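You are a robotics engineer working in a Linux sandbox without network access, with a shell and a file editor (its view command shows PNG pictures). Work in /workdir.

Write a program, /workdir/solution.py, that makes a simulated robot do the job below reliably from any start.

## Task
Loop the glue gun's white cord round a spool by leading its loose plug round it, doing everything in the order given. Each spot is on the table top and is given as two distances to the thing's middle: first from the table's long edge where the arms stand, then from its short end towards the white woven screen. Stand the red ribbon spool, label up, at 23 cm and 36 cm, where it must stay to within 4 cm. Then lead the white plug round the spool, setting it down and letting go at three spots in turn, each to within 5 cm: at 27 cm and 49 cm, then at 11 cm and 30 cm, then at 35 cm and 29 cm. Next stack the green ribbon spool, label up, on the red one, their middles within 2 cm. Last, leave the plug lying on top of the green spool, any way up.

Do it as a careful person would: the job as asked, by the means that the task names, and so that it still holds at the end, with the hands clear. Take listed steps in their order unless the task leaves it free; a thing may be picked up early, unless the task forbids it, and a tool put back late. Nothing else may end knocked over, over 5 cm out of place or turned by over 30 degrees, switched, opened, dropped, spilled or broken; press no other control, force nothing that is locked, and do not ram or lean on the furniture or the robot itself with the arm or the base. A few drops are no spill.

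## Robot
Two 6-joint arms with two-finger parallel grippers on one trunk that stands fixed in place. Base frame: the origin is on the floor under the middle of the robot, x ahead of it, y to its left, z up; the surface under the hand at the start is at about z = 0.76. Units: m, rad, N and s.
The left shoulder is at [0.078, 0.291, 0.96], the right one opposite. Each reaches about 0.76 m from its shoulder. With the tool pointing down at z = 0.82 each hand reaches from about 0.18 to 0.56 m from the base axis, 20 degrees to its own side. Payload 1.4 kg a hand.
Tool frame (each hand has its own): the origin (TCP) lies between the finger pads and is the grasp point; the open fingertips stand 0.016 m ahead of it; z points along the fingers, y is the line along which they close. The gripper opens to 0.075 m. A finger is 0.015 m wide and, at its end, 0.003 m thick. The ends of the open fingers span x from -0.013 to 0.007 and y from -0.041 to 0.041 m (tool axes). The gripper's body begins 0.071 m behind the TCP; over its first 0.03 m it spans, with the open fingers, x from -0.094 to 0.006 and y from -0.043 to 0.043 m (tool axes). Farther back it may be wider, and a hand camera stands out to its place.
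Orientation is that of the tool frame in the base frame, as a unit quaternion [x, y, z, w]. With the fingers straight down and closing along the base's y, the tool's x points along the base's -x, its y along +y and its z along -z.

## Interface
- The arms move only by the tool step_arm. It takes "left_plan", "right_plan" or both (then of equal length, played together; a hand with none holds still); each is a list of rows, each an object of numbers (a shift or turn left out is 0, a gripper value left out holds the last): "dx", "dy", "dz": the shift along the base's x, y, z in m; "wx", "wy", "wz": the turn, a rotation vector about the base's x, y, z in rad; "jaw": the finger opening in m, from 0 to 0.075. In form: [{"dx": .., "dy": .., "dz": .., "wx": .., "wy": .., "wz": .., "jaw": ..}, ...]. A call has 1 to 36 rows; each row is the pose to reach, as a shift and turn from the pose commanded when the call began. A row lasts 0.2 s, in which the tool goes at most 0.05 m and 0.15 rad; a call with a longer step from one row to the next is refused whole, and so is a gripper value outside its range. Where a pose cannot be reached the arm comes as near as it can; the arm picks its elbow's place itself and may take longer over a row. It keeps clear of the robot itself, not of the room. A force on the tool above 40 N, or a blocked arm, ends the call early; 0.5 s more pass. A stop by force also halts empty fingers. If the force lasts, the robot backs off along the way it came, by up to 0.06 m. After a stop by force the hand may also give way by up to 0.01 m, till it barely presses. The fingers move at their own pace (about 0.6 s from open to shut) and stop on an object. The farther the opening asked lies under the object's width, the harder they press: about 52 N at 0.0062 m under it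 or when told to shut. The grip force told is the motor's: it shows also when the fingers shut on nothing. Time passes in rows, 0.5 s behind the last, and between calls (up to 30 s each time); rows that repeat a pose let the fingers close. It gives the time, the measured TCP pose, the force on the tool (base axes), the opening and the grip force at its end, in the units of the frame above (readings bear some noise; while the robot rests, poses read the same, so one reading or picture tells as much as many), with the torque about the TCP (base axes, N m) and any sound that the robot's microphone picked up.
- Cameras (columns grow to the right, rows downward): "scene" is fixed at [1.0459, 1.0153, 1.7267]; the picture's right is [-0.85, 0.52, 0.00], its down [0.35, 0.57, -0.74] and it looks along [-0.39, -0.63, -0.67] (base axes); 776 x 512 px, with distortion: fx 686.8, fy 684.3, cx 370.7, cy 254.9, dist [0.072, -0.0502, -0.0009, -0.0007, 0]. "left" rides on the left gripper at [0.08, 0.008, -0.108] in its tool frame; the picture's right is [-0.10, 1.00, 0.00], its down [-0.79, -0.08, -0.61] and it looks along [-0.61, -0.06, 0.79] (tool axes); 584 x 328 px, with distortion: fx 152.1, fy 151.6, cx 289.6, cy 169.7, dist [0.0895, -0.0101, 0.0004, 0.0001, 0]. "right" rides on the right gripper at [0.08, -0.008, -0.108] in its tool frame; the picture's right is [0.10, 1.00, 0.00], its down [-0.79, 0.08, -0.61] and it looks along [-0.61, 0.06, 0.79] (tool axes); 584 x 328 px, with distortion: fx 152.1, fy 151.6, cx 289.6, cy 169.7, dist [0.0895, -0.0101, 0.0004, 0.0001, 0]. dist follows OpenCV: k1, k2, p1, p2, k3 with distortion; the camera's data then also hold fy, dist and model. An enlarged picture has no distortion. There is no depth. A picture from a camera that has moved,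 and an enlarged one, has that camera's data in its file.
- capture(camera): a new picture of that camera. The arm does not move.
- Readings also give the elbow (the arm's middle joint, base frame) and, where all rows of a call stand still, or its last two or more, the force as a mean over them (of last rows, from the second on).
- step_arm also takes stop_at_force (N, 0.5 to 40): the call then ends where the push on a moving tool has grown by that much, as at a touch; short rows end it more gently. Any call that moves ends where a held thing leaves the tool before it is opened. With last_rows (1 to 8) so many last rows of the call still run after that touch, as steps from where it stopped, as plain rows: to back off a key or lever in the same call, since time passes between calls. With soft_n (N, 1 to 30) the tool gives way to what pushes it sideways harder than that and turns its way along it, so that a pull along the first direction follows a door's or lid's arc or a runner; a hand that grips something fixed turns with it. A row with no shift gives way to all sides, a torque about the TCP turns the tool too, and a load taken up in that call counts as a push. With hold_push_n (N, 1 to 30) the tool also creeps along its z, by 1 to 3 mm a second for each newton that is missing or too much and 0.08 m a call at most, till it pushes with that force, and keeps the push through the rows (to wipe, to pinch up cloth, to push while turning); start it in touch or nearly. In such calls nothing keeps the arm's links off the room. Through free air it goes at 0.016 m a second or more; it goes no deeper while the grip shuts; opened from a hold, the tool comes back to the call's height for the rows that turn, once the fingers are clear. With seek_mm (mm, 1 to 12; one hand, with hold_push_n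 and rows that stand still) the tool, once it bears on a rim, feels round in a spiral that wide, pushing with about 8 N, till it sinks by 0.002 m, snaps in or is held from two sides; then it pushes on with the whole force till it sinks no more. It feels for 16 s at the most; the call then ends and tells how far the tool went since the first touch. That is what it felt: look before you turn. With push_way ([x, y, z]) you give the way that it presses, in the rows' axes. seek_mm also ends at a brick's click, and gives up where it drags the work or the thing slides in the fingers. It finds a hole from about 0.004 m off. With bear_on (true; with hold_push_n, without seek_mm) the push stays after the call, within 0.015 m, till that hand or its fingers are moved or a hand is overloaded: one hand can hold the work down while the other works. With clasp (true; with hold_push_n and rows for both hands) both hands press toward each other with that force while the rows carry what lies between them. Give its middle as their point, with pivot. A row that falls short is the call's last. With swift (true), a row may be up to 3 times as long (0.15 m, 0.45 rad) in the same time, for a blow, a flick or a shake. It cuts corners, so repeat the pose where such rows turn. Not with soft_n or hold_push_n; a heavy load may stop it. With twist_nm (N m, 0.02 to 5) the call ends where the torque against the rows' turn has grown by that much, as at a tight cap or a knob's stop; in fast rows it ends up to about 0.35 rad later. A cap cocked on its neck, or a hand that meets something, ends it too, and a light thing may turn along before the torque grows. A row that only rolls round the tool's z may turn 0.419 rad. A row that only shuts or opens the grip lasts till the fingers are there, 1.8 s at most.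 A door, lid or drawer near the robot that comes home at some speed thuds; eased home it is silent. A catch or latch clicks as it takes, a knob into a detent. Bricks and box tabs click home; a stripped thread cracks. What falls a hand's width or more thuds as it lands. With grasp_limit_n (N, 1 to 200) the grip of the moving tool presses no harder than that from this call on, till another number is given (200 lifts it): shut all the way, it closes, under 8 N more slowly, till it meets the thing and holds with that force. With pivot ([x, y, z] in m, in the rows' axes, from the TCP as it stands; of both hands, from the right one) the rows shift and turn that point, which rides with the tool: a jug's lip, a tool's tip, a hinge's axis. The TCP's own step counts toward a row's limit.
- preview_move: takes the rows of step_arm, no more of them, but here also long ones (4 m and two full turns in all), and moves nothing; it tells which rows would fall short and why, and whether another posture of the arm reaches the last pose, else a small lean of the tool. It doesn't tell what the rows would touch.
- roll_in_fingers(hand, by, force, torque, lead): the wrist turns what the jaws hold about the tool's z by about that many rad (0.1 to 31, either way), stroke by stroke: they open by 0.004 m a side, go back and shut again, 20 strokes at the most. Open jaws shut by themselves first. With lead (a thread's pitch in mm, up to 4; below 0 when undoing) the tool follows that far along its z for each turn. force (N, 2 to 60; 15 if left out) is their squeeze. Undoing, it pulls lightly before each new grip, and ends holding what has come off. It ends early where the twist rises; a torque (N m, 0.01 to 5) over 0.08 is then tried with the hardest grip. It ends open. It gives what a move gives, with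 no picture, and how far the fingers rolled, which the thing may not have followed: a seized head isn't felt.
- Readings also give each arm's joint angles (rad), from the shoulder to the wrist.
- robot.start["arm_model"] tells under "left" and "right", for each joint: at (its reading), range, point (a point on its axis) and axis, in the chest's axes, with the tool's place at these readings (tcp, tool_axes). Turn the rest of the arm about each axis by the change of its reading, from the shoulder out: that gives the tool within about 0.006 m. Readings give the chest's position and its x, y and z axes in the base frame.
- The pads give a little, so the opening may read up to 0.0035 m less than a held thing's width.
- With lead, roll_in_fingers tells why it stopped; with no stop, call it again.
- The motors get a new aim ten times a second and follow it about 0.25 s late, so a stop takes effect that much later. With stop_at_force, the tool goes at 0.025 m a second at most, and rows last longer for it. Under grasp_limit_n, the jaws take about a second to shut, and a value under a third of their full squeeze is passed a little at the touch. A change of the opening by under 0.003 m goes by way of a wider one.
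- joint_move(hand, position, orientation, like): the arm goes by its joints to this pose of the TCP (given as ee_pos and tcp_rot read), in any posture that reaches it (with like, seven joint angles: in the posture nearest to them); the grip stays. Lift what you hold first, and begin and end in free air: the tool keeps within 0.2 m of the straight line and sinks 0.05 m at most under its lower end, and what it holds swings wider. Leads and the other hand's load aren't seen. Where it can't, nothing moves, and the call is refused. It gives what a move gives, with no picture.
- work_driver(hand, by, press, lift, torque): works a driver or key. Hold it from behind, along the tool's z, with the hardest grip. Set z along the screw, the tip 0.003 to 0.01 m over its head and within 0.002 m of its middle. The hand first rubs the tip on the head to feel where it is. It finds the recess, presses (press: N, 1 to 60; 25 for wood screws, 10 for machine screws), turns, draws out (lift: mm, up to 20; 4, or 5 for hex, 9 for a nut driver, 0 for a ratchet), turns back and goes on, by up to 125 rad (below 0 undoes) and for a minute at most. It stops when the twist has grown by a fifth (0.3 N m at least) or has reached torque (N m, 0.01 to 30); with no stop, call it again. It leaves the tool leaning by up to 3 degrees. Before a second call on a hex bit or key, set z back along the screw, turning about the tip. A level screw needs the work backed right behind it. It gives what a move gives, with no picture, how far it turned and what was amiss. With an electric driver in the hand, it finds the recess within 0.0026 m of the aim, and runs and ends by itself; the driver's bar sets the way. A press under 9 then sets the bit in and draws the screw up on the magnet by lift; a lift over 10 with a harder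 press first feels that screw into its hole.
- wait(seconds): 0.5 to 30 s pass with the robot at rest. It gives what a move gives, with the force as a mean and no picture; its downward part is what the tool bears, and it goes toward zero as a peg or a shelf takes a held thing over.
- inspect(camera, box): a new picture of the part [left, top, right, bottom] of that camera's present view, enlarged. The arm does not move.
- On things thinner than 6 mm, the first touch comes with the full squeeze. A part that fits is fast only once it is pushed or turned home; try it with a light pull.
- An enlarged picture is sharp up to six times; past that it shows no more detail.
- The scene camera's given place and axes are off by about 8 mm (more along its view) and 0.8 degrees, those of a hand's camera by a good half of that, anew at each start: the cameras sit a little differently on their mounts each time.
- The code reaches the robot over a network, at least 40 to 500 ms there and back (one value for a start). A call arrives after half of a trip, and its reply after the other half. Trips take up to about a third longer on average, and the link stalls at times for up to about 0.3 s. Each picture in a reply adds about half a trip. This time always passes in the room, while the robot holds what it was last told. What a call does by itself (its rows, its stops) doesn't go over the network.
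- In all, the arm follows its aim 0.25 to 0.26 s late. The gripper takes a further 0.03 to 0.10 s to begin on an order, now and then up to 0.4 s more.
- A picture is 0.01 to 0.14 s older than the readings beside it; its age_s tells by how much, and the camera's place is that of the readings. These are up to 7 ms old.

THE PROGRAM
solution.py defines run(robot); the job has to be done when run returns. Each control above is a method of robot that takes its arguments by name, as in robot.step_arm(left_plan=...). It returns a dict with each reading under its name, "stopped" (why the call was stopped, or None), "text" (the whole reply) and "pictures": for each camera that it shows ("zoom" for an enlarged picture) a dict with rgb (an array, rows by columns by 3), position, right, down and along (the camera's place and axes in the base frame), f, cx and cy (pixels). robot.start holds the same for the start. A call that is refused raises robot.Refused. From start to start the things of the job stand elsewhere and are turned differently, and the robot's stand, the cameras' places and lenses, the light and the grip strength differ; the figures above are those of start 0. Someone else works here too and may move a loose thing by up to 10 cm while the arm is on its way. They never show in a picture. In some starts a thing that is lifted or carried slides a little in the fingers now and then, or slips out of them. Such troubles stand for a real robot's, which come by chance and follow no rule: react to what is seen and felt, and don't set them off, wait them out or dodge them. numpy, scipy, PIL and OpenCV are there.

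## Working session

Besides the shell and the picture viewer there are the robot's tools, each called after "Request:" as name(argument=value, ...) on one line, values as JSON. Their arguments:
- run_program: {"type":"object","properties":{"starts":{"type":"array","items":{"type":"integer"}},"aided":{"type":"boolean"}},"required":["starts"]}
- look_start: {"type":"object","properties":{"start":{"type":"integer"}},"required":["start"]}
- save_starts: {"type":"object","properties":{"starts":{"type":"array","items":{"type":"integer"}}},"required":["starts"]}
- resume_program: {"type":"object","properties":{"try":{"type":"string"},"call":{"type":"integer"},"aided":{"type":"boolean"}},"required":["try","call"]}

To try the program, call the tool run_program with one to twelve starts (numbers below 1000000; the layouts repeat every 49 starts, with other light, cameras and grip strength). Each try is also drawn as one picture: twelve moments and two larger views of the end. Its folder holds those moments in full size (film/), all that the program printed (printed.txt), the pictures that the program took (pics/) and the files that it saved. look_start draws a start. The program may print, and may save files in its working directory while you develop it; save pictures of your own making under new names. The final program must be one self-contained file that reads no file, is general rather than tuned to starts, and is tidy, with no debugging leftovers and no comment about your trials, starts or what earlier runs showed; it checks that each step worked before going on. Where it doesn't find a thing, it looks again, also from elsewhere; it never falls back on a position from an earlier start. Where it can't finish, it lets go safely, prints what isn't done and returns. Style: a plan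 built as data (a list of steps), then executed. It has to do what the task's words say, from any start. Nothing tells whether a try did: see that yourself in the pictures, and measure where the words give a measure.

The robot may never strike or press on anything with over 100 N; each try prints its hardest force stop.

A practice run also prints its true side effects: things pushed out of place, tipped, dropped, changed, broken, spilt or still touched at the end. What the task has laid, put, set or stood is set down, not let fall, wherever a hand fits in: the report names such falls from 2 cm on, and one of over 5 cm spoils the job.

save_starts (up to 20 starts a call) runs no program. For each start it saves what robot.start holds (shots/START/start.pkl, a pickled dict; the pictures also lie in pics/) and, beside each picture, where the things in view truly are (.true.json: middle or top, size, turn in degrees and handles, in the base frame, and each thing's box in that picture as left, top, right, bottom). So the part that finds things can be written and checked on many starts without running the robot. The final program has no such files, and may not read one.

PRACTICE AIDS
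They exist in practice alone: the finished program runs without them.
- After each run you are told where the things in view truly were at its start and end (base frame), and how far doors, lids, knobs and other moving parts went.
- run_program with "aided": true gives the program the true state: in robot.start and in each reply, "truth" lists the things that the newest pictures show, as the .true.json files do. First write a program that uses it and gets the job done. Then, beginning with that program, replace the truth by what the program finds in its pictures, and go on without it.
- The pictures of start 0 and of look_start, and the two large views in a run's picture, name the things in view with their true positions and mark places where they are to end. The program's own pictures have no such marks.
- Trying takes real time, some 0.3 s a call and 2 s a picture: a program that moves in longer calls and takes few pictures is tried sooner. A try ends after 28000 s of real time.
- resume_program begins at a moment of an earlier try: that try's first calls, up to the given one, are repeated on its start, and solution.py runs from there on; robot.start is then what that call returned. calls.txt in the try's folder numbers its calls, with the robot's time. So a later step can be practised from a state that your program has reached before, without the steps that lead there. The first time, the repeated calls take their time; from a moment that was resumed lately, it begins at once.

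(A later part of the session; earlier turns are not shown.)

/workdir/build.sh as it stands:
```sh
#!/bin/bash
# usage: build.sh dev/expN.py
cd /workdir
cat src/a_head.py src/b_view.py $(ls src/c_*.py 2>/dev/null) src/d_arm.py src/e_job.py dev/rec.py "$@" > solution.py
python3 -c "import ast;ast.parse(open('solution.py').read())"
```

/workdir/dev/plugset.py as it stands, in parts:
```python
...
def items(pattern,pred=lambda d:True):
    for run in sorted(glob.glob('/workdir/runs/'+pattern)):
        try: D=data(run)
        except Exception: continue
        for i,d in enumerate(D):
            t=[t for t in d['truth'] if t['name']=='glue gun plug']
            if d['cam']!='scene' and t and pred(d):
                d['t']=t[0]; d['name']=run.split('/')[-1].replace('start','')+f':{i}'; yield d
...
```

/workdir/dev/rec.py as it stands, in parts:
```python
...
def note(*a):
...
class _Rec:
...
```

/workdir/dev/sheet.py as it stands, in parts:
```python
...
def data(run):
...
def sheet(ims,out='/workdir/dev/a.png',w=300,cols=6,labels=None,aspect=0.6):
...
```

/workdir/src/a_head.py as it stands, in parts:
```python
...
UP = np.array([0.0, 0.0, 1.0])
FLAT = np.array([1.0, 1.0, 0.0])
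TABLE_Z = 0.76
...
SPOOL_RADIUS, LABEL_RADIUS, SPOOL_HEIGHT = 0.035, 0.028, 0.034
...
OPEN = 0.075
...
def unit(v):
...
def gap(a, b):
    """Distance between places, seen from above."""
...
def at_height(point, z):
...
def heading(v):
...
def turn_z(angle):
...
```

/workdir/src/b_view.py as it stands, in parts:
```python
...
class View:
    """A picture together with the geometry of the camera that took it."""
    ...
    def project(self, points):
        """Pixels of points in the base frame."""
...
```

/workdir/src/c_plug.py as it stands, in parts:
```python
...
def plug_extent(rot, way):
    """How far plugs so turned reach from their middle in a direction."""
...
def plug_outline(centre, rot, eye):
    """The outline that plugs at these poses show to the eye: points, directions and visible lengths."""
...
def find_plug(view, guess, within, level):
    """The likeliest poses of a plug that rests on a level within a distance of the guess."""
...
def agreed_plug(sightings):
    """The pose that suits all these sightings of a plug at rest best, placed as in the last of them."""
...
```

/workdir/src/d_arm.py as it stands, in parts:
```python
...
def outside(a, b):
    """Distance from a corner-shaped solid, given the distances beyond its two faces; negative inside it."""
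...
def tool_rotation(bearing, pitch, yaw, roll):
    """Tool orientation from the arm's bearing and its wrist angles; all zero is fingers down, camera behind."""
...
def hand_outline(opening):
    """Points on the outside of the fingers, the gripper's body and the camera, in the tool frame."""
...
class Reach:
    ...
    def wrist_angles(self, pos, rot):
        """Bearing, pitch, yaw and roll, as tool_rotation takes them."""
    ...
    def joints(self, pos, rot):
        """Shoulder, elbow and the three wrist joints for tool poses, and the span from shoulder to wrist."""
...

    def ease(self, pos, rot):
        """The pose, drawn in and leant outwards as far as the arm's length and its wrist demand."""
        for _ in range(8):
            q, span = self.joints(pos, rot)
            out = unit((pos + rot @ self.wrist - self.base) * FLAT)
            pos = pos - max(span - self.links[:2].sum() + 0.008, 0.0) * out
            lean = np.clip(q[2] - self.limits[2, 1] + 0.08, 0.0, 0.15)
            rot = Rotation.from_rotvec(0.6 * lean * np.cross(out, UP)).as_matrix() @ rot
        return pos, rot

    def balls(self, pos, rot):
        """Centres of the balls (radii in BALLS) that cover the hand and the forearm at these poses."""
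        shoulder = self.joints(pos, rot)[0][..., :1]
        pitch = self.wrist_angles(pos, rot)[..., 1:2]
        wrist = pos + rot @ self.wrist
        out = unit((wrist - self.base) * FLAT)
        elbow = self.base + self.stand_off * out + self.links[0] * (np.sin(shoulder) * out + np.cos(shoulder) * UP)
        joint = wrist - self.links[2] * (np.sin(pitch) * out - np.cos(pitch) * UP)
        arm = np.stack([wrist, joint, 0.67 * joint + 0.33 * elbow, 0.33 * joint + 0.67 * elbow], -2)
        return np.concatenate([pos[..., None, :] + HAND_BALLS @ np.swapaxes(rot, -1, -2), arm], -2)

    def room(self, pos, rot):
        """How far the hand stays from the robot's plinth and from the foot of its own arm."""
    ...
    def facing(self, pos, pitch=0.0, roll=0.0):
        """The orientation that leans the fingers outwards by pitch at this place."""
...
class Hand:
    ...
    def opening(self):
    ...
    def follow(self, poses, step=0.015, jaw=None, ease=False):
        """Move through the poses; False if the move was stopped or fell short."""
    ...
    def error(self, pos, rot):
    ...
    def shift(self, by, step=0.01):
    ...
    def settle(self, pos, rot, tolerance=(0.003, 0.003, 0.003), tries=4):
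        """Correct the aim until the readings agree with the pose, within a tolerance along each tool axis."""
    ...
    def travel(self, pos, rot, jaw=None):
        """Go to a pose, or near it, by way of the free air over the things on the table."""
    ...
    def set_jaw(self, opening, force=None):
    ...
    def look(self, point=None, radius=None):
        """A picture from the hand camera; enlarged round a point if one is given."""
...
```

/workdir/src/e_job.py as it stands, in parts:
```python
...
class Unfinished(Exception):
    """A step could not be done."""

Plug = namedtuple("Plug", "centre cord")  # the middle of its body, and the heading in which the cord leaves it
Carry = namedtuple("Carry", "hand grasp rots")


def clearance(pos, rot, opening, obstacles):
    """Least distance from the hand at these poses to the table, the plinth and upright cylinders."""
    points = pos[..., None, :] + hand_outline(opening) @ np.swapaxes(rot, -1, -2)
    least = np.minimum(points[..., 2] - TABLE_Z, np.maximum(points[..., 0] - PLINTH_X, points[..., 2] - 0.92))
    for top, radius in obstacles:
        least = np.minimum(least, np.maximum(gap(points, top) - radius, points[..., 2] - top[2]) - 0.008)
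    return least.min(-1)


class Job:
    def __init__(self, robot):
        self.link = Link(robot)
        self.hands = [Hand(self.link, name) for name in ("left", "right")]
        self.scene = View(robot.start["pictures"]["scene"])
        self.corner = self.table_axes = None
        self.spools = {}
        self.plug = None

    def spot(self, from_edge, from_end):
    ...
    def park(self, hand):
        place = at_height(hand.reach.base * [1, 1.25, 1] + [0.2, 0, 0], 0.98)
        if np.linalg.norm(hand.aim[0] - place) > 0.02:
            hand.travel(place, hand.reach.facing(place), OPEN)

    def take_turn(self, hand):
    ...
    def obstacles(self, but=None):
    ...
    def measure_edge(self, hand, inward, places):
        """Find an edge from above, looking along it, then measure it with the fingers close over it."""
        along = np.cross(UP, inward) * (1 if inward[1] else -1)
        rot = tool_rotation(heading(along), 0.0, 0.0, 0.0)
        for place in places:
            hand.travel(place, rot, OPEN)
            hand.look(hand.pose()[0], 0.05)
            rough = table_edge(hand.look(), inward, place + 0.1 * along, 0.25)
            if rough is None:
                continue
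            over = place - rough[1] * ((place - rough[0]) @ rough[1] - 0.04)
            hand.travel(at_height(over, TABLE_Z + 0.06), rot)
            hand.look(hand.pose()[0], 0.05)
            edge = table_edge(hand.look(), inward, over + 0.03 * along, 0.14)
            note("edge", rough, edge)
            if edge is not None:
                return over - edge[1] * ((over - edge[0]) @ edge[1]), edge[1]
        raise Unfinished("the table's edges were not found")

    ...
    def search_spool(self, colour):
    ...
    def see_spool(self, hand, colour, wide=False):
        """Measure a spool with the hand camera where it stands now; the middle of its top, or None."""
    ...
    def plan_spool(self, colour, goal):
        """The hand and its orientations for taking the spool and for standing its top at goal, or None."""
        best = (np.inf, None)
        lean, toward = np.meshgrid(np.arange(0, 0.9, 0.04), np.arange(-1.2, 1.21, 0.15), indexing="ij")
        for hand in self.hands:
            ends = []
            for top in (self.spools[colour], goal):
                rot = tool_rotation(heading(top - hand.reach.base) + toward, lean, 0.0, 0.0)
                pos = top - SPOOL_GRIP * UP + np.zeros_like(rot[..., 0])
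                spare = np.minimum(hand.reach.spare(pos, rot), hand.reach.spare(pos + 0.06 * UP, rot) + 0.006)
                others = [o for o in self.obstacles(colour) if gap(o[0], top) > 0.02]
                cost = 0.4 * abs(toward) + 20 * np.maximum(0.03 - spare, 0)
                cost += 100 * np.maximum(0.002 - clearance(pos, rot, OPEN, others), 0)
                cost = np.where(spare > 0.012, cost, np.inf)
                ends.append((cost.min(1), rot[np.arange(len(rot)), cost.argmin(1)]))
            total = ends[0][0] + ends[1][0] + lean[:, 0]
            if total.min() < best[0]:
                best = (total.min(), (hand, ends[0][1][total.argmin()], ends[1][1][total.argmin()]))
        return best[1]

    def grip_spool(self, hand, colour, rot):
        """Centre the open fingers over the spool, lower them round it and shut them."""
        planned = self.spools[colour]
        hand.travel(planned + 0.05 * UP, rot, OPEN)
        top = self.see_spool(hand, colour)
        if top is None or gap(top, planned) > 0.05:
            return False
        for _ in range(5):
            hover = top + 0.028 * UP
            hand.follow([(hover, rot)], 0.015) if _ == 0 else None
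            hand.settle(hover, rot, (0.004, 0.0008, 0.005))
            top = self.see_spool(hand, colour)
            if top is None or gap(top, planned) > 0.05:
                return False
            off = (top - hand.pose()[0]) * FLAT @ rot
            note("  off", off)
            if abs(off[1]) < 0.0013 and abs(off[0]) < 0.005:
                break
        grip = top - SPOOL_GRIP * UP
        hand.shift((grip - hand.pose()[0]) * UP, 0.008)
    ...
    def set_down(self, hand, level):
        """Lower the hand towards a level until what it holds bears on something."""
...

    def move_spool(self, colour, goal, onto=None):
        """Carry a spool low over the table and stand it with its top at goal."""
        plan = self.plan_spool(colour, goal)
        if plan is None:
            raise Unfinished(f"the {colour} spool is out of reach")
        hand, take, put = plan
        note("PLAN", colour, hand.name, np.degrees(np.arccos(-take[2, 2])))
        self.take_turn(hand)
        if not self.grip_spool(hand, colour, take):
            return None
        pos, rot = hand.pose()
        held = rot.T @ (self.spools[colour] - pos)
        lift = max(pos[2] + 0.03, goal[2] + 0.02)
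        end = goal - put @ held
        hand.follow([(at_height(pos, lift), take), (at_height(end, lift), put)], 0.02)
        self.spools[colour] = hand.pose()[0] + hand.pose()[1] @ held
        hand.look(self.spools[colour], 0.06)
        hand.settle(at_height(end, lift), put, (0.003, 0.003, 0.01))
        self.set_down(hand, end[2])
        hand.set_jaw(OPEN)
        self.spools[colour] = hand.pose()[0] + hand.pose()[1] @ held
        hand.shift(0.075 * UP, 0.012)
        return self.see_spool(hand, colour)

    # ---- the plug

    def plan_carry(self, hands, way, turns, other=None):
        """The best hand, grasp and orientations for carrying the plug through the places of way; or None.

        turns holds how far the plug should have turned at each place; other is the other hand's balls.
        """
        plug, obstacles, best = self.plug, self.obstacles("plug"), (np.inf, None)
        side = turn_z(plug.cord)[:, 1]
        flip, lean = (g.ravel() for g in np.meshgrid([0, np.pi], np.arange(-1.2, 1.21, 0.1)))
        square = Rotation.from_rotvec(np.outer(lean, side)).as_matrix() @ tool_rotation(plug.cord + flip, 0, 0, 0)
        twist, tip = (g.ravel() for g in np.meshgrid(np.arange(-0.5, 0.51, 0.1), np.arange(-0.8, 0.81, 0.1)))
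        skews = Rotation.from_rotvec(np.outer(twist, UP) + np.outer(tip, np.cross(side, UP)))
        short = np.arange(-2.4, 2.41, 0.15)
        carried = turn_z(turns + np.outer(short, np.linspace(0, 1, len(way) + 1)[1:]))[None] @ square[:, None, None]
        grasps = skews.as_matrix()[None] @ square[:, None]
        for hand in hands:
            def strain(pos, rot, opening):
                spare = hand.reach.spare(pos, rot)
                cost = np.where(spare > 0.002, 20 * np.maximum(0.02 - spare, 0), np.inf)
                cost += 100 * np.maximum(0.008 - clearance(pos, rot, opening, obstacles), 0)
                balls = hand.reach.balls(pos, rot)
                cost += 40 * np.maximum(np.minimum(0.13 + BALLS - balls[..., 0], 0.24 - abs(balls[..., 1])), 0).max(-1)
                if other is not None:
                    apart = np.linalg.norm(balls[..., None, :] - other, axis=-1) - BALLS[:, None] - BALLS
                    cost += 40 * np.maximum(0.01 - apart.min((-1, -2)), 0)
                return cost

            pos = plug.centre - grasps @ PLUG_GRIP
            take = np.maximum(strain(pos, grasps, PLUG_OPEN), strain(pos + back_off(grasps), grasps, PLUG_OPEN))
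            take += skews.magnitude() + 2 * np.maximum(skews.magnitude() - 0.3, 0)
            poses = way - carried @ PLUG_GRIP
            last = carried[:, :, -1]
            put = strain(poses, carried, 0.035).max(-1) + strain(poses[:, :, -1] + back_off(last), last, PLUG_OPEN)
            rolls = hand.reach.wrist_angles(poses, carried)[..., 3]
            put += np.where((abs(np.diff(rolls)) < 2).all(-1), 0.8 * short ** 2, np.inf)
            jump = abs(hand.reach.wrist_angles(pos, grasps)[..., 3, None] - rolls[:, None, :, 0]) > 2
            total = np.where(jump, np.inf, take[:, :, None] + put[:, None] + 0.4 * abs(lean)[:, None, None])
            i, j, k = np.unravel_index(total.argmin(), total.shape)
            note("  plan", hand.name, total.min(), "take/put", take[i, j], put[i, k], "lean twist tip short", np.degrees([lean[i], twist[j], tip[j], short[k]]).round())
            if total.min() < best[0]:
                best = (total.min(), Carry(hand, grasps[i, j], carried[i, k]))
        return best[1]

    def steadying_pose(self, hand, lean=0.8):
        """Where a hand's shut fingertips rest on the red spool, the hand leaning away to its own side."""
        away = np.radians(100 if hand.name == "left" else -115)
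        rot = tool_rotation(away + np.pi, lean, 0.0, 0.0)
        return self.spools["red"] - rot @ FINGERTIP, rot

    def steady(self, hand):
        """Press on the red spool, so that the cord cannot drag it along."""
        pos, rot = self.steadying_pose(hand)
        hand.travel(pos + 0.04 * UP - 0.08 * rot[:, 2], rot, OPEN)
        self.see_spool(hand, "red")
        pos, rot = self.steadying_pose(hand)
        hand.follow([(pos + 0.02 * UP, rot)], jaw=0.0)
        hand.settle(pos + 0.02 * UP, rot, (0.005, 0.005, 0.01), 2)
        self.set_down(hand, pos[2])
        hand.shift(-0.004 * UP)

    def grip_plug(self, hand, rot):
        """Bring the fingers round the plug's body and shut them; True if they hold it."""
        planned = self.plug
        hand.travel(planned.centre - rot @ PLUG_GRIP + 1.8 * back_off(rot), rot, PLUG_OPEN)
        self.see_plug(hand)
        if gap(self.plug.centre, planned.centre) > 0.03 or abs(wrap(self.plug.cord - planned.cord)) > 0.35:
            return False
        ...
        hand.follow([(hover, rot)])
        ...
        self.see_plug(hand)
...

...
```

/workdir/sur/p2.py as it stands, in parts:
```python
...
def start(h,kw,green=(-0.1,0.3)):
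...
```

```bash
cd /workdir && python3 - <<'EOF'
s=open('src/d_arm.py').read()
i=s.index("    def ease("); j=s.index("    def balls(")
s=s[:i]+'''    def ease(self, pos, rot):
        """The pose, changed as far as the arm's length, its wrist and the robot's body demand."""
        for _ in range(8):
            q, span = self.joints(pos, rot)
            bearing, pitch, yaw, roll = self.wrist_angles(pos, rot)
            out = turn_z(bearing)[:, 0]
            pos = pos + max(0.008 - self.room(pos, rot), 0.0) * np.array([0.7, 0.0, 0.3])
            pos = pos - max(span - self.links[:2].sum() + 0.008, 0.0) * out
            pitch += 0.6 * np.clip(q[2] - self.limits[2, 1] + 0.08, 0.0, 0.3)
            rot = tool_rotation(bearing, pitch, np.clip(yaw, -0.95, 0.95), np.clip(roll, *self.limits[4] * 0.97))
        return pos, rot

'''+s[j:]
open('src/d_arm.py','w').write(s)

s=open('src/e_job.py').read()
i=s.index("    # ---- the plug")
head=s[:i]
head=head.replace('''Plug = namedtuple("Plug", "centre cord")  # the middle of its body, and the heading in which the cord leaves it
Carry = namedtuple("Carry", "hand grasp rots")
''','''Carry = namedtuple("Carry", "cost hand grasp rots")
''')
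a=head.index("def clearance"); b=head.index("class Job")
head=head[:a]+'''def clearance(pos, rot, obstacles):
    """Least distance from the open hand at these poses to the table and to upright cylinders."""
    outline = hand_outline(OPEN)
    points = pos[..., None, :] + outline @ np.swapaxes(rot, -1, -2)
    least = points[..., 2] - TABLE_Z - 0.1 * np.maximum(-outline[:, 2], 0)
    for top, radius in obstacles:
        least = np.minimum(least, outside(gap(points, top) - radius, points[..., 2] - top[2]) - 0.006)
    return least.min(-1)


def strain(hand, pos, rot, obstacles):
    """How awkward these poses are for a hand: 0 if easy, 10 or more if it can't take them."""
    spare = hand.reach.spare(pos, rot)
    cost = np.where(spare > 0.004, 20 * np.maximum(0.03 - spare, 0), 10.0)
    cost += 100 * np.maximum(0.002 - clearance(pos, rot, obstacles), 0)
    return cost + 100 * np.maximum(0.015 - hand.reach.room(pos, rot), 0)


def back_off(rot):
    """The way out from a grip: back along the fingers and a little upwards."""
    return 0.02 * UP - 0.035 * rot[..., 2]


'''+head[b:]
head=head.replace('''        self.plug = None
''','''        self.plug, self.sightings = None, []
''')
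head=head.replace('''        place = at_height(hand.reach.base * [1, 1.25, 1] + [0.2, 0, 0], 0.98)
        if np.linalg.norm(hand.aim[0] - place) > 0.02:
            hand.travel(place, hand.reach.facing(place), OPEN)''','''        place = at_height(hand.reach.base * [1, 1.5, 1] + [0.16, 0, 0], 1.0)
        if np.linalg.norm(hand.aim[0] - place) > 0.03:
            hand.travel(place, hand.reach.facing(place, 0.2), OPEN)''')
head=head.replace('''                spare = np.minimum(hand.reach.spare(pos, rot), hand.reach.spare(pos + 0.06 * UP, rot) + 0.006)
                others = [o for o in self.obstacles(colour) if gap(o[0], top) > 0.02]
                cost = 0.4 * abs(toward) + 20 * np.maximum(0.03 - spare, 0)
                cost += 100 * np.maximum(0.002 - clearance(pos, rot, OPEN, others), 0)
                cost = np.where(spare > 0.012, cost, np.inf)
''','''                others = [o for o in self.obstacles(colour) if gap(o[0], top) > 0.02]
                cost = 0.4 * abs(toward) + np.maximum(*(strain(hand, pos + z * UP, rot, others) for z in (0.0, 0.05)))
''')
head=head.replace("        best = (np.inf, None)\n        lean, toward","        best = (5.0, None)\n        lean, toward")
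head=head.replace('''            hover = top + 0.028 * UP
            hand.follow([(hover, rot)], 0.015) if _ == 0 else None
            hand.settle''','''            hover = top + 0.028 * UP
            if np.linalg.norm(hover - hand.pose()[0]) > 0.012:
                hand.follow([(hover, rot)], 0.015)
            hand.settle''')
head=head.replace('''        hand.follow([(at_height(pos, lift), take), (at_height(end, lift), put)], 0.02)
        self.spools[colour] = hand.pose()[0] + hand.pose()[1] @ held
        hand.look(self.spools[colour], 0.06)
        hand.settle(at_height(end, lift), put, (0.003, 0.003, 0.01))
        self.set_down(hand, end[2])
        hand.set_jaw(OPEN)
        self.spools[colour] = hand.pose()[0] + hand.pose()[1] @ held
        hand.shift(0.075 * UP, 0.012)
        return self.see_spool(hand, colour)
''','''        hand.follow([(at_height(pos, lift), take), (at_height(end, lift), put)], 0.02, ease=True)
        if hand.opening() > SPOOL_RADIUS:
            hand.settle(at_height(end, lift), put, (0.003, 0.003, 0.01))
            self.set_down(hand, end[2])
        hand.set_jaw(OPEN)
        self.spools[colour] = at_height(hand.pose()[0] + hand.pose()[1] @ held, goal[2])
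        hand.follow([(hand.aim[0] + 0.075 * UP, hand.aim[1])], 0.012, ease=True)
        return self.see_spool(hand, colour)

    def bring_spool(self, colour, goal, tolerance):
        """Move a spool until it is seen to stand at goal; from one hand to the other if neither reaches both ends."""
        for _ in range(6):
            if colour not in self.spools:
                self.search_spool(colour)
            relay = at_height(self.spot(*RELAY_SPOT), TABLE_Z + SPOOL_HEIGHT)
            target = goal if self.plan_spool(colour, goal) else relay
            top = self.move_spool(colour, target)
            if top is not None and gap(top, goal) < tolerance and abs(top[2] - goal[2]) < SPOOL_HEIGHT / 2:
                return
        raise Unfinished(f"the {colour} spool would not stand in its place")
''').replace("def move_spool(self, colour, goal, onto=None)","def move_spool(self, colour, goal)")
head=head.replace('''        if rough is None:
            return None if wide else self.see_spool(hand, colour, True)''','''        if rough is None:
            if not wide:
                return self.see_spool(hand, colour, True)
            del self.spools[colour]
            return None''')
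open('src/e_job.py','w').write(head+'''    # ---- the plug

    def overlook(self, point, height, hand=None):
        """Bring a hand, the nearer one unless told, to where its camera looks steeply down on a point."""
        hand = hand or min(self.hands, key=lambda hand: gap(hand.reach.base, point))
        self.take_turn(hand)
        place = point + 0.04 * unit((point - hand.reach.base) * FLAT) + height * UP
        hand.travel(place, hand.reach.facing(place), OPEN)
        return hand

    def see_plug(self, hand, within=0.04):
        """Measure the plug with the hand camera where it stands now; True if it shows near where it was thought."""
        guess = self.plug.centre
        view = hand.look(guess, within + 0.035)
        levels = [TABLE_Z] + [top[2] for top in self.spools.values() if gap(top, guess) < 0.06 and guess[2] > top[2]]
        sighting = max((find_plug(view, guess, within, level) for level in levels), key=lambda s: s.poses[0].score)
        seen = sighting.poses[0].score > PLUG_SEEN
        if seen:
            still = self.sightings[-2:] if gap(sighting.poses[0].centre, guess) < 0.025 else []
            self.sightings = still + [sighting]
            self.plug = agreed_plug(self.sightings)
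        note_plug(self, sighting, seen)
        return seen

    def search_plug(self):
        """Look over the table, outwards from where the plug was last, and make sure of it from close by."""
        last = self.plug.centre if self.plug else self.spot(0.38, 0.49)
        spots = [self.spot(a, b) for a in (0.1, 0.24, 0.38, 0.52) for b in np.arange(0.07, 0.8, 0.14)]
        for spot in [last] + sorted((spot for spot in spots if gap(spot, last) > 0.03), key=lambda spot: gap(spot, last)):
            spot = at_height(spot, TABLE_Z + 0.025)
            hand = self.overlook(spot, 0.13)
            self.plug, self.sightings = Plug(0.0, spot, np.eye(3)), []
            if self.see_plug(hand, 0.085) and self.see_plug(self.overlook(self.plug.centre, 0.08, hand)):
                if len(self.sightings) > 1:
                    return
        self.plug = None
        raise Unfinished("the plug was not found")

    def plug_grip(self):
        """The point at which to grip the plug as it lies, and the level direction in which the fingers close."""
        _, centre, rot = self.plug
        side = unit(np.cross(UP, rot[:, 1]) if abs(rot[2, 1]) < 0.7 else max(rot.T[::2], key=lambda a: -abs(a[2])) * FLAT)
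        middle = centre + side * (plug_extent(rot, side) - plug_extent(rot, -side)) / 2
        return middle + UP * max(0.024 - plug_extent(rot, -UP), -0.002), side

    def plan_carry(self, hand, way, turns):
        """The best grasp and orientations for carrying the plug through the places of way, turning it as told."""
        (grip, side), obstacles = self.plug_grip(), self.obstacles("plug")
        flip, lean = (g.ravel() for g in np.meshgrid([0, np.pi], np.arange(-1.2, 1.21, 0.1)))
        square = tool_rotation(heading(side) + np.pi / 2 + flip, 0, 0, 0)
        square = Rotation.from_rotvec(np.outer(lean, side)).as_matrix() @ square
        twist, tip = (g.ravel() for g in np.meshgrid(np.arange(-0.5, 0.51, 0.1), np.arange(-0.8, 0.81, 0.1)))
        skews = Rotation.from_rotvec(np.outer(twist, UP) + np.outer(tip, np.cross(side, UP)))
        grasps = skews.as_matrix()[None] @ square[:, None]
        pos = grip - grasps @ PLUG_GRIP
        take = np.maximum(*(strain(hand, pos + part * back_off(grasps), grasps, obstacles) for part in (0.0, 0.8)))
        take += skews.magnitude() + 2 * np.maximum(skews.magnitude() - 0.3, 0)

        short = np.arange(-2.4, 2.41, 0.15)
        rots = turn_z(turns + np.outer(short, np.linspace(0, 1, len(way) + 1)[1:]))[None] @ square[:, None, None]
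        strains = strain(hand, way - rots @ PLUG_GRIP, rots, obstacles)
        put = strains[..., -1] + 0.1 * np.minimum(strains[..., :-1], 3).sum(-1) + 0.8 * short ** 2
        rolls = hand.reach.wrist_angles(way - rots @ PLUG_GRIP, rots)[..., 3]
        put += np.where((abs(np.diff(rolls)) < 2.5).all(-1), 0.0, np.inf)
        jump = abs(hand.reach.wrist_angles(pos, grasps)[..., 3, None] - rolls[:, None, :, 0]) > 2.5
        total = np.where(jump, np.inf, take[:, :, None] + put[:, None] + 0.4 * abs(lean)[:, None, None])
        i, j, k = np.unravel_index(total.argmin(), total.shape)
        note("  plan", hand.name, total.min(), np.degrees([lean[i], twist[j], tip[j], short[k]]).round())
        return Carry(total.min(), hand, grasps[i, j], rots[i, k])

    def grip_plug(self, hand, rot):
        """Bring the fingers round the plug's body and shut them; True if they hold it."""
        planned, side = self.plug_grip()
        for distance in (1.7, 0.8):
            hover = self.plug_grip()[0] - rot @ PLUG_GRIP + distance * back_off(rot)
            hand.travel(hover, rot, OPEN) if distance > 1 else hand.follow([(hover, rot)])
            if distance < 1:
                hand.settle(hover, rot, (0.004, 0.004, 0.005))
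            if not self.see_plug(hand) and (distance > 1 or not self.see_plug(hand, 0.02)):
                self.sightings = []
            if not self.sightings or gap(self.plug_grip()[0], planned) > 0.03 or abs(self.plug_grip()[1] @ side) < 0.9:
                hand.follow([(hover + (1.7 - distance) * back_off(rot), rot)], ease=True)
                return False
        grip = self.plug_grip()[0] - rot @ PLUG_GRIP
        hand.shift(grip - hand.pose()[0])
        hand.settle(grip, rot, (0.004, 0.005, 0.003), 2)
        hand.set_jaw(0.0, PLUG_FORCE)
        note("  opening", hand.opening(), hand.pose()[0] - grip)
        if PLUG_WIDTHS[0] < hand.opening() < PLUG_WIDTHS[1]:
            return True
        self.let_go(hand)
        return False

    def let_go(self, hand):
        """Open the fingers, draw them back and look where the plug has come to rest."""
        hand.set_jaw(OPEN)
        self.sightings = []
        hand.follow([(hand.aim[0] + 1.7 * back_off(hand.aim[1]), hand.aim[1])], ease=True)
        self.see_plug(hand, 0.06)

    def carry_plug(self, hands, places, turns):
        """Carry the plug through these places, which lie on the levels it should clear, and set it down at the last.

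        Returns how many of the places it got to.
        """
        if not self.sightings:
            self.search_plug()
        height = self.plug_grip()[0][2] - self.plug.centre[2] + plug_extent(self.plug.rot, -UP)
        way = np.array([at_height(self.plug.centre, max(places[0][2], self.sightings[-1].level)), *places]) + (height + 0.012) * UP
        carry = min((self.plan_carry(hand, way, np.r_[0, turns]) for hand in hands), key=lambda carry: carry.cost)
        if carry.cost >= 10:
            raise Unfinished("the plug is out of reach")
        hand = carry.hand
        self.take_turn(hand)
        if not self.grip_plug(hand, carry.grasp):
            return 0
        way[0] = at_height(self.plug_grip()[0], way[0][2])
        poses = list(zip(way - carry.rots @ PLUG_GRIP, carry.rots))
        for reached, pose in enumerate(poses):
            hand.follow([pose], 0.02, ease=True)
            note_way(self, hand, reached, pose)
            if hand.opening() < PLUG_WIDTHS[0]:
                break
        else:
            reached = len(poses)
            hand.settle(*poses[-1], (0.004, 0.004, 0.01), 2)
            self.set_down(hand, poses[-1][0][2] - 0.012)
        self.plug = self.plug._replace(centre=at_height(hand.pose()[0], min(hand.pose()[0][2], way[-1][2])))
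        self.let_go(hand)
        return max(reached - 1, 0)

    def lead_plug(self, hands, route):
        """Lead the plug along a route and leave it lying at its end."""
        places = [self.spot(from_edge, from_end) + height * UP for from_edge, from_end, height, _ in route]
        turns, goal = np.radians([row[3] for row in route]), places[-1]
        for _ in range(8):
            done = self.carry_plug(hands, places, turns)
            if not self.sightings:
                self.search_plug()
            if done < len(places):
                places, turns = places[done:], turns[done:] - np.r_[0, turns][done]
            elif gap(self.plug.centre, goal) < 0.03:
                return
            else:
                miss = (goal - self.plug.centre) * FLAT
                hands, places, turns = self.hands, [goal + 0.045 * unit(miss), goal + 0.012 * unit(miss)], np.zeros(2)
        raise Unfinished("the plug would not stay at its spot")


SPOOL_GRIP, SPOOL_FORCE = 0.011, 20
PLUG_GRIP, PLUG_FORCE, PLUG_WIDTHS, PLUG_SEEN = np.array([-0.003, 0.0, 0.0]), 30, (0.018, 0.06), 0.25
RELAY_SPOT = (0.17, 0.36)
''')
EOF
cat > dev/x.py <<'EOF'

def rel(j,p): return np.round((np.asarray(p)-j.o)*100,1) if hasattr(j,'o') else p
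def pose_text(rot):
    a=Rotation.from_matrix(rot).as_euler('ZXY',degrees=True); return f'{(a[0]+90+180)%360-180:.0f}/{a[1]:.0f}/{a[2]:.0f}'
def note_plug(j,s,seen):
    t=_TRUTH.get('plug'); p=j.plug if seen else s.poses[0]; _DATA[-1]['fit']=(tuple(s.poses[0]),tuple(p),s.level)
    note('   SEE',f'{s.poses[0].score:.2f}',rel(j,p.centre),pose_text(p.rot),'|',*([rel(j,t['centre']),(t['yaw']+90+180)%360-180,t['tilt']] if t else []),'i',len(_DATA)-1,'call',j.link.robot.n)
def note_way(j,hand,i,pose):
    sh,tu=hand.error(*pose); note('   WAY',i,hand.name[0],rel(j,hand.pose()[0]),'off',np.round(sh*100,1),round(np.degrees(tu.magnitude())),hand.opening())
    if getattr(j,'film',None): snap(j,f'{j.film}.{i}')
def snap(j,tag):
    r=j.link.robot.capture(camera='scene'); _DATA[-1]['tag']=tag
    t=_TRUTH.get('plug')
    if t: note(tag,'plug',t['centre'],t['yaw'],t['tilt'],[x['centre'] for x in r['truth'] if x['name']=='ribbon spool'],'call',j.link.robot.n)
def begin(robot):
    robot=_Rec(robot); j=Job(robot)
    f=[t for t in robot.start['truth'] if t['name']=='craft table far end'][0]['top']
    j.corner=np.array([f[0]-0.35,f[1]+0.22,TABLE_Z]); j.table_axes=np.array([[1.0,0,0],[0,-1.0,0]]); j.o=j.spot(0.23,0.36); note('origin',j.o)
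    return robot,j
def R_(*rows): return [(0.23+x,0.36-y,z,t) for x,y,z,t in rows]
def stage(j,tag):
    for h in j.hands: j.park(h)
    snap(j,tag)
def to_stack(j):
    left,right=j.hands; top=SPOOL_HEIGHT*UP
    j.search_spool('red'); j.search_spool('green')
    j.search_plug(); hook=np.degrees(heading(j.plug.rot[:,1])); note('hook',hook); snap(j,'start')
    j.bring_spool('green',j.spot(0.24,0.08)+top,0.04)
    j.bring_spool('red',j.o+top,0.012)
    j.film='s1'; j.lead_plug(j.hands,R_((0.08,-0.14,0.01,0),(-0.08,-0.15,0.01,-5),(0.03,-0.14,0,-20))); stage(j,'s1')
    j.film='s2'; j.lead_plug([right],R_((-0.05,-0.15,0.07,0),(-0.14,-0.33,0.22,0),(-0.16,-0.54,0.3,0),(-0.15,-0.3,0.22,-20),(-0.19,-0.1,0.11,-60),(-0.18,0.08,0.03,-100),(-0.125,0.06,0,-100))); stage(j,'s2')
    j.film='s3'
    if hook<-20: j.lead_plug([left],R_((-0.12,0.12,0,-30),(0,0.15,0,-70),(0.09,0.1,0,-80),(0.1,0.085,0,-50)))
    else: j.lead_plug([left],R_((-0.15,0.08,0.12,0),(0,0.15,0.14,-20),(0.18,0.06,0.12,-50),(0.14,0.06,0,-50)))
    stage(j,'s3'); j.film=None
    j.see_spool(j.overlook(j.spools['red'],0.07,left),'red')
    j.bring_spool('green',at_height(j.spools['red'],TABLE_Z+2*SPOOL_HEIGHT),0.01); stage(j,'stacked')
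def on_top(j,tag,over,turn,hands=None):
    g=at_height(j.spools['green'],TABLE_Z+2*SPOOL_HEIGHT); j.film=tag
    for _ in range(4):
        if j.carry_plug(hands or j.hands[:1],[g+[*over,0.005],g],np.radians([turn*1.2,turn]))==2: break
    stage(j,tag); j.link.robot.wait(seconds=2); snap(j,tag+'w')
    t=_TRUTH['plug']; return t['centre'][2]>0.825
def run(robot):
    robot,j=begin(robot)
    try:
        to_stack(j)
        on_top(j,'end',(-0.02,-0.03),30)
    except Unfinished as e: note('UNFINISHED',e)
    except Exception: note('CRASH',_tb.format_exc())
    finally: _pickle.dump(_DATA,open('data.pkl','wb'))
EOF
./build.sh dev/x.py
```

```text
(no output)
```

Request:
run_program(starts=[0,10], aided=true)

```text
start 0: the program ran to its end; ended at 279 s after 125 calls; force stops 0; side effects: none; picture: runs/020_start0/film.png
truly, at the start (base frame, m): ribbon spool middle [0.499, -0.042, 0.777], turned 89.0 degrees; craft table far end top [0.55, 0.23, 0.76], turned 0.0 degrees; glue gun plug middle [0.61, -0.019, 0.78], turned 156.0 degrees; craft table top [0.66, -0.5, 0.76], turned 0.0 degrees; ribbon spool middle [0.334, -0.108, 0.777], turned 39.0 degrees; small wooden block middle [0.33, -0.33, 0.765], turned 0.0 degrees; craft adhesive tube middle [0.52, -0.23, 0.771], turned 90.0 degrees; small wooden block middle [0.25, -0.33, 0.765], turned 0.0 degrees; small wooden block middle [0.41, -0.33, 0.765], turned 0.0 degrees; adhesive tube cap middle [0.582, -0.23, 0.779], turned 90.0 degrees; wooden plaque middle [0.55, -0.33, 0.767], turned 0.0 degrees; small wooden block middle [0.45, -0.41, 0.765], turned 0.0 degrees; candle holder middle [0.318, -0.506, 0.822], turned 0.0 degrees; round glass plate middle [0.32, -0.51, 0.762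], turned 0.0 degrees; wooden slat middle [0.723, -0.13, 0.773], turned 90.0 degrees
truly, at the end (base frame, m): ribbon spool middle [0.435, 0.076, 0.777], turned 105.0 degrees; craft table far end top [0.55, 0.23, 0.76], turned 0.0 degrees; glue gun plug middle [0.61, -0.019, 0.78], turned 156.0 degrees; craft table top [0.66, -0.5, 0.76], turned 0.0 degrees; ribbon spool middle [0.443, 0.367, 0.777], turned 104.0 degrees; candle holder middle [0.318, -0.506, 0.822], turned 0.0 degrees; small wooden block middle [0.25, -0.33, 0.765], turned 0.0 degrees; round glass plate middle [0.32, -0.51, 0.762], turned 0.0 degrees; small wooden block middle [0.33, -0.33, 0.765], turned 0.0 degrees; small wooden block middle [0.41, -0.33, 0.765], turned 0.0 degrees; craft adhesive tube middle [0.52, -0.23, 0.771], turned 90.0 degrees; small wooden block middle [0.45, -0.41, 0.765], turned 0.0 degrees; adhesive tube cap middle [0.582, -0.23, 0.779], turned 90.0 degrees; wooden slat middle [0.723, -0.13, 0.773], turned 90.0 degrees; glue gun stand middle [0.802, 0.013, 0.778], turned to -0.0 degrees (shut 0.0, open 120.0); hot glue gun middle [0.821, 0.081, 0.792], turned 74.0 degrees
truly, parts that move: glue gun stand turns from 0 (shut) to 120 (open) degrees: -0 at the start, -0 to -0 on the way, -0 at the end; glue gun trigger turns from 0 (shut) to 20 (open) degrees: -0 at the start, -0 to -0 on the way, -0 at the end; loaded glue stick slides from 0 (shut) to 134 (open) mm: 0 at the start, 0 to 0 on the way, 0 at the end

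start 10: the program ran to its end; ended at 473 s after 234 calls; force stops 0; side effects: none; picture: runs/020_start10/film.png
truly, at the start (base frame, m): ribbon spool middle [0.467, -0.124, 0.777], turned 130.0 degrees; craft table far end top [0.5, 0.18, 0.76], turned 0.0 degrees; glue gun plug middle [0.614, -0.102, 0.78], turned -78.0 degrees; craft table top [0.61, -0.55, 0.76], turned 0.0 degrees; ribbon spool middle [0.331, -0.146, 0.777], turned 69.0 degrees; craft adhesive tube middle [0.47, -0.28, 0.771], turned 90.0 degrees; small wooden block middle [0.36, -0.38, 0.765], turned 0.0 degrees; small wooden block middle [0.28, -0.38, 0.765], turned 0.0 degrees; adhesive tube cap middle [0.532, -0.28, 0.779], turned 90.0 degrees; small wooden block middle [0.2, -0.38, 0.765], turned 0.0 degrees; wooden plaque middle [0.5, -0.38, 0.767], turned 0.0 degrees; small wooden block middle [0.4, -0.46, 0.765], turned 0.0 degrees; candle holder middle [0.268, -0.556, 0.822], turned 0.0 degrees; wooden slat middle [0.673, -0.18, 0.773], turned 90.0 degrees; square base board middle [0.495, -0.52, 0.766], turned 0.0 degrees; round glass plate middle [0.27, -0.56, 0.762], turned 0.0 degrees
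truly, at the end (base frame, m): ribbon spool middle [0.387, 0.045, 0.777], turned 142.0 degrees; craft table far end top [0.5, 0.18, 0.76], turned 0.0 degrees; glue gun plug middle [0.38, 0.042, 0.849], turned -22.0 degrees; craft table top [0.61, -0.55, 0.76], turned 0.0 degrees; ribbon spool middle [0.385, 0.045, 0.811], turned 93.0 degrees; candle holder middle [0.268, -0.556, 0.822], turned 0.0 degrees; small wooden block middle [0.2, -0.38, 0.765], turned 0.0 degrees; small wooden block middle [0.28, -0.38, 0.765], turned 0.0 degrees; round glass plate middle [0.27, -0.56, 0.762], turned 0.0 degrees; small wooden block middle [0.36, -0.38, 0.765], turned 0.0 degrees; small wooden block middle [0.4, -0.46, 0.765], turned 0.0 degrees; square base board middle [0.495, -0.52, 0.766], turned 0.0 degrees; wooden plaque middle [0.5, -0.38, 0.767], turned 0.0 degrees; craft adhesive tube middle [0.47, -0.28, 0.771], turned 90.0 degrees; adhesive tube cap middle [0.532, -0.28, 0.779], turned 90.0 degrees; paint brush middle [0.512, -0.65, 0.767], turned -17.0 degrees
truly, parts that move: loaded glue stick slides from 0 (shut) to 134 (open) mm: 0 at the start, 0 to 0 on the way, 0 at the end; glue gun stand turns from 0 (shut) to 120 (open) degrees: -0 at the start, -0 to -0 on the way, -0 at the end; front screen wing turns from 0 (shut) to 80 (open) degrees: 0 at the start, 0 to 0 on the way, 0 at the end; glue gun trigger turns from 0 (shut) to 20 (open) degrees: -0 at the start, -0 to -0 on the way, -0 at the end
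```

```bash
cd /workdir; grep -v '^  down\|^spool\|^  off\|^  at' runs/020_start0/log.txt | cut -c1-130 | head -40; echo; grep -v '^  down\|^spool\|^  off\|^  at\|^s[123]\.\|^end\.' runs/020_start10/log.txt | cut -c1-130 | sed 's/  */ /g'
```

```text
origin [0.43 0.09 0.76]
   SEE 0.56 [20.5 -8.9  3. ] -113/-2/-1 | [ 18.  -10.9   2. ] -114.0 1 i 2 call 7
   SEE 0.52 [19.7 -9.1  3.2] -113/-1/-1 | [ 18.  -10.9   2. ] -114.0 1 i 3 call 10
hook -113.4326
start plug [0.61, -0.019, 0.78] 156.0 1 [[0.499, -0.042, 0.777], [0.334, -0.108, 0.777]] call 11
PLAN green left 11.4592
  opening 0.0688
PLAN red right 20.6265
  opening 0.0686
  plan left 2.1164 [-46.  29.  17.  26.]
  plan right 0.48 [52. -0.  6. -0.]
   SEE 0.30 [18.8 -8.3  3.7] -115/-3/3 | [ 18.  -10.9   2. ] -114.0 1 i 13 call 55
   SEE 0.12 [20.1  7.   2.4] -12/4/-14 | [ 18.  -10.9   2. ] -114.0 1 i 14 call 57
   SEE 0.07 [20.5  0.4  2.1] -114/-8/-2 | [ 18.  -10.9   2. ] -114.0 1 i 15 call 58
   SEE 0.52 [ 20.4 -12.8   2.4] -108/-4/8 | [ 18.  -10.9   2. ] -114.0 1 i 16 call 64
   SEE 0.44 [ 20.  -12.9   2.7] -108/-5/9 | [ 18.  -10.9   2. ] -114.0 1 i 17 call 67
  plan left 2.4171 [-52.  17.  17.  17.]
  plan right 0.4891 [52. -0.  6. -0.]
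   SEE 0.27 [18.3 -9.7  4.2] -112/1/4 | [ 18.  -10.9   2. ] -114.0 1 i 18 call 72
  plan left 1.6054 [-52.  17.  17.  17.]
  plan right 0.36 [52. -0. -0. -0.]
   SEE 0.25 [18.4 -9.2  4.2] -114/-1/5 | [ 18.  -10.9   2. ] -114.0 1 i 19 call 75
   SEE 0.11 [19.1  4.6  2.7] -10/-1/-15 | [ 18.  -10.9   2. ] -114.0 1 i 20 call 77
   SEE 0.11 [20.5 -3.1  1.6] 6/-5/-97 | [ 18.  -10.9   2. ] -114.0 1 i 21 call 78
   SEE 0.54 [20.4 -8.7  2.7] -112/-3/-0 | [ 18.  -10.9   2. ] -114.0 1 i 22 call 82
   SEE 0.53 [19.9 -9.3  3.1] -115/-1/-1 | [ 18.  -10.9   2. ] -114.0 1 i 23 call 85
  plan left 2.3236 [-46.  29.  17.  26.]
  plan right 0.4757 [52. -0.  6. -0.]
   SEE 0.34 [18.9 -8.7  3.8] -115/-4/4 | [ 18.  -10.9   2. ] -114.0 1 i 24 call 88
   SEE 0.24 [20.   4.6  3.2] -15/-1/-13 | [ 18.  -10.9   2. ] -114.0 1 i 25 call 90
   SEE 0.11 [20.5 -0.7  2.4] -116/-6/3 | [ 18.  -10.9   2. ] -114.0 1 i 26 call 91
   SEE 0.50 [ 20.5 -12.9   2.3] -107/-5/8 | [ 18.  -10.9   2. ] -114.0 1 i 27 call 97
   SEE 0.47 [ 20.5 -13.2   2.4] -106/-6/14 | [ 18.  -10.9   2. ] -114.0 1 i 28 call 100
  plan left 2.9711 [-52.  23.  17.  17.]
  plan right 0.8426 [ 52. -11.  -0.  -0.]
   SEE 0.29 [18.4 -9.3  4.1] -114/-3/1 | [ 18.  -10.9   2. ] -114.0 1 i 29 call 105
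  plan left 1.7048 [-46.  17.  23.  26.]
  plan right 0.36 [52. -0. -0. -0.]
   SEE 0.27 [20.3 -4.2  1.8] -116/-26/4 | [ 18.  -10.9   2. ] -114.0 1 i 30 call 109
  plan left 3.3799 [-46.  29.  11.  26.]

origin [0.38 0.04 0.76]
 SEE 0.47 [ 25.8 -14.1 0.9] 13/15/0 | [ 23.4 -14.2 2. ] 12.0 0 i 2 call 7
 SEE 0.50 [ 25.8 -13.5 0.8] 10/16/-6 | [ 23.4 -14.2 2. ] 12.0 0 i 3 call 10
hook 10.0428
start plug [0.614, -0.102, 0.78] -78.0 0 [[0.467, -0.124, 0.777], [0.331, -0.146, 0.777]] call 11
PLAN green left 16.0428
PLAN green left 13.751
 opening 0.069
PLAN red right 4.5837
 opening 0.0692
 plan left 4.3528 [-52. -11. -17. 9.]
 plan right 1.9949 [-40. -0. -0. 9.]
 SEE 0.29 [ 26.2 -13.6 1.3] 7/17/-1 | [ 23.4 -14.2 2. ] 12.0 0 i 16 call 60
 SEE 0.24 [ 27.4 -17.3 2.2] -115/16/62 | [ 23.4 -14.2 2. ] 12.0 0 i 17 call 63
 SEE 0.30 [ 25.5 -13.5 2.2] 7/8/-2 | [ 23.4 -14.2 2. ] 12.0 0 i 18 call 64
 opening 0.0283 [ 0.0028 -0.0003 0.0012]
 WAY 0 r [ 24.9 -13.8 3.7] off [0.4 0.3 1.1] 1 0.029
 WAY 1 r [ 7.7 -14.3 4.3] off [0.1 0.2 0.5] 1 0.029
 TEXT right hand s the arm can: row 8 (row 8: the arm would meet the robot's body; short by 0.003 m and 0.0 rad)
 WAY 2 r [ -6. -14.9 4.8] off [-2.3 -0.2 0. ] 1 0.029
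 WAY 3 r [ 2.3 -14. 4.1] off [ 0.5 0. -0.3] 1 0.0288
 SEE 0.44 [ 6.6 -12. 0.4] 3/-10/-72 | [ 2.9 -12.9 1.8] 46.0 66 i 23 call 83
 plan left 1.4299 [-29. -0. -0. -0.]
 plan right 0.9464 [ 0. -0. -0. -0.]
 SEE 0.66 [ 3.5 -12.4 0.1] 18/-12/-60 | [ 2.9 -12.9 1.8] 46.0 66 i 24 call 86
 SEE 0.57 [ 3.1 -11.9 1.4] 17/-19/-70 | [ 2.9 -12.9 1.8] 46.0 66 i 25 call 89
 plan left 0.1955 [-11. -0. -0. -0.]
 plan right 0.0 [ 0. -0. -0. -0.]
 SEE 0.57 [ 3.3 -12.1 1. ] 19/-9/-65 | [ 2.9 -12.9 1.8] 46.0 66 i 26 call 92
 SEE 0.35 [ 3.2 -12. 1.4] 22/-21/-63 | [ 2.9 -12.9 1.8] 46.0 66 i 27 call 95
 opening 0.0432 [ 0.0005 -0.002 0.0002]
 WAY 0 r [ 2.7 -13.3 2.6] off [0.5 0.5 1. ] 1 0.0432
 WAY 1 r [ -1.4 -16.5 3.3] off [0.1 0.1 0.3] 1 0.0432
 WAY 2 r [ 1.6 -14.8 3.8] off [ 0. 0.1 -0.2] 1 0.0432
 SEE 0.44 [ 2.4 -13.6 0.2] 10/-9/-95 | [ 1.7 -14.4 1.9] 102.0 90 i 31 call 112
s1 plug [0.397, -0.104, 0.779] 12.0 90 [[0.379, 0.036, 0.777], [0.391, 0.32, 0.777]] call 115
 plan right 2.1383 [-6. -0. -0. 43.]
 SEE 0.62 [ 2.2 -13.6 0.6] 11/-8/-95 | [ 1.7 -14.4 1.9] 102.0 90 i 33 call 118
 SEE 0.48 [ 2.4 -13.1 0.2] 13/-21/-95 | [ 1.7 -14.4 1.9] 102.0 90 i 34 call 121
 opening 0.0419 [ 0.0032 -0.0073 0.0084]
 WAY 0 r [ 2. -14.4 9.8] off [0.3 0.3 0.8] 1 0.0416
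 WAY 1 r [ -5.3 -15.2 10.5] off [0. 0.1 0.1] 1 0.0416
 WAY 2 r [-14.3 -33. 25.1] off [ 0. -0.1 0.5] 1 0.0416
 WAY 3 r [-16.6 -53.9 33.2] off [ 0.3 -0.2 0.3] 17 0.038
 WAY 4 r [-15.6 -30.1 25.8] off [ 0.3 -0. -0.2] 0 0.0377
 WAY 5 r [-19.6 -10.2 14.4] off [0.3 0.3 0.2] 0 0.0377
 WAY 6 r [-18. 8. 6.8] off [-0.2 0.3 -0.3] 7 0.0377
 WAY 7 r [-13.1 6.4 4.2] off [ 0.4 -0.2 -0.6] 0 0.0377
 SEE 0.40 [-13.8 6. 1. ] -23/-6/-71 | [-14.8 5.8 1.7] -4.0 73 i 43 call 149
s2 plug [0.232, 0.098, 0.777] -94.0 73 [[0.389, 0.042, 0.777], [0.391, 0.32, 0.777]] call 152
 plan left 1.3098 [ 0. -6. -0. -26.]
 SEE 0.46 [-14.3 6.8 0.8] -19/-11/-70 | [-14.8 5.8 1.7] -4.0 73 i 45 call 155
 SEE 0.45 [-14.2 6.8 1.2] -20/-9/-72 | [-14.8 5.8 1.7] -4.0 73 i 46 call 157
 opening 0.0398 [0.0004 0.0001 0.001 ]
 WAY 0 l [-14.7 6. 15.3] off [-0. 0.1 0.3] 1 0.0398
 WAY 1 l [-15.1 7.8 15.4] off [-0.1 0.4 0.2] 0 0.0398
 WAY 2 l [-0.3 15.3 17.6] off [ 0.1 -0. -0. ] 1 0.0398
 WAY 3 l [12.6 9. 15.8] off [ 5.4 -2.7 -0.2] 8 0.0398
 WAY 4 l [14.2 6.4 3.8] off [-0.2 -0.1 -0.2] 1 0.0398
 SEE 0.54 [13.8 3.1 1.1] -25/-15/-65 | [13.7 2.4 1.8] -4.0 67 i 52 call 179
s3 plug [0.517, 0.064, 0.778] -94.0 67 [[0.388, 0.042, 0.777], [0.391, 0.32, 0.777]] call 182
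PLAN green left 0.0
 opening 0.0685
stacked plug [0.517, 0.064, 0.778] -94.0 67 [[0.389, 0.042, 0.777], [0.387, 0.038, 0.811]] call 205
 plan left 0.7674 [-11. -0. -0. -0.]
 SEE 0.60 [14.4 3.1 1.2] -28/-15/-66 | [13.7 2.4 1.8] -4.0 67 i 59 call 208
 SEE 0.41 [14.5 3.3 1.8] -24/-15/-63 | [13.7 2.4 1.8] -4.0 67 i 60 call 210
 opening 0.0386 [ 0.0036 -0.0022 -0.0009]
 WAY 0 l [13.3 2.9 9.8] off [ 0.6 -0.2 1. ] 1 0.0386
 WAY 1 l [-1.6 -3.2 10.2] off [0. 0.2 0.6] 1 0.0386
 WAY 2 l [ 0.2 -0. 9.7] off [0.2 0. 0.7] 1 0.0386
 SEE 0.34 [1.6 1.5 7.3] -25/-27/-93 | [0. 0.2 8.9] 68.0 90 i 64 call 229
end plug [0.38, 0.042, 0.849] -22.0 90 [[0.387, 0.045, 0.777], [0.385, 0.045, 0.811]] call 232
endw plug [0.38, 0.042, 0.849] -22.0 90 [[0.387, 0.045, 0.777], [0.385, 0.045, 0.811]] call 234
```

```bash
cd /workdir/dev && cat sheet.py && cat > fits.py <<'EOF'
from tp import *
ims=[];L=[]
for a in sys.argv[1:]:
    run,idx=a.split(':'); D=data(glob.glob('/workdir/runs/'+run.replace('_','_start'))[0])
    for i in eval('['+idx+']'):
        d=D[i]; im=np.ascontiguousarray(d['pic']['rgb']); v=View(d['pic'])
        if 'fit' in d:
            v.position=v.position+d.get('shift',0)
            for f,col in zip(d['fit'][:2],((255,0,0),(0,0,255))):
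                p,w,l=plug_outline(f[1][None],f[2][None],v.position)
                for q in v.project(p[0][l[0]>0]): cv2.circle(im,tuple(q.round().astype(int)),1,col,-1)
        ims.append(im); L.append(f'{run}:{i}')
sheet(ims,w=480,cols=min(4,len(ims)),aspect=0.57,labels=L)
EOF
python3 fits.py 020_0:2,13,14,15 020_10:2,16,17,64
```

```text
import sys,pickle,cv2,numpy as np
def data(run):
    D=pickle.load(open(run+'/data.pkl','rb'))
    for d in D:
        if d['pic'].get('jpg') is not None: d['pic']['rgb']=cv2.imdecode(d['pic'].pop('jpg'),1)
    return D
def sheet(ims,out='/workdir/dev/a.png',w=300,cols=6,labels=None,aspect=0.6):
    o=[]
    for i,im in enumerate(ims):
        if im.ndim==2: im=np.dstack([im]*3)
        im=np.clip(im,0,255).astype(np.uint8)
        h=int(w*aspect); s=min(w/im.shape[1],h/im.shape[0])
        im=cv2.resize(np.ascontiguousarray(im[:,:,::-1]),(int(im.shape[1]*s),int(im.shape[0]*s)),interpolation=cv2.INTER_AREA)
        im=np.pad(im,((0,h-im.shape[0]),(0,w-im.shape[1]),(0,0)))
        cv2.putText(im,str(labels[i] if labels else i),(3,14),0,0.45,(255,0,255),1); o.append(im)
    while len(o)%cols: o.append(o[0]*0)
    cv2.imwrite(out,np.vstack([np.hstack(o[i:i+cols]) for i in range(0,len(o),cols)]))
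if __name__=='__main__':
    D=data(sys.argv[1])
    idx=[i for i,d in enumerate(D) if len(sys.argv)<3 or eval(sys.argv[2])]
    w=int(sys.argv[3]) if len(sys.argv)>3 else 300
    sheet([D[i]['pic']['rgb'] for i in idx],w=w,cols=1800//w,labels=[f"{i} c{D[i]['n']} {D[i]['cam']} {D[i]['tag']}" for i in idx])
```

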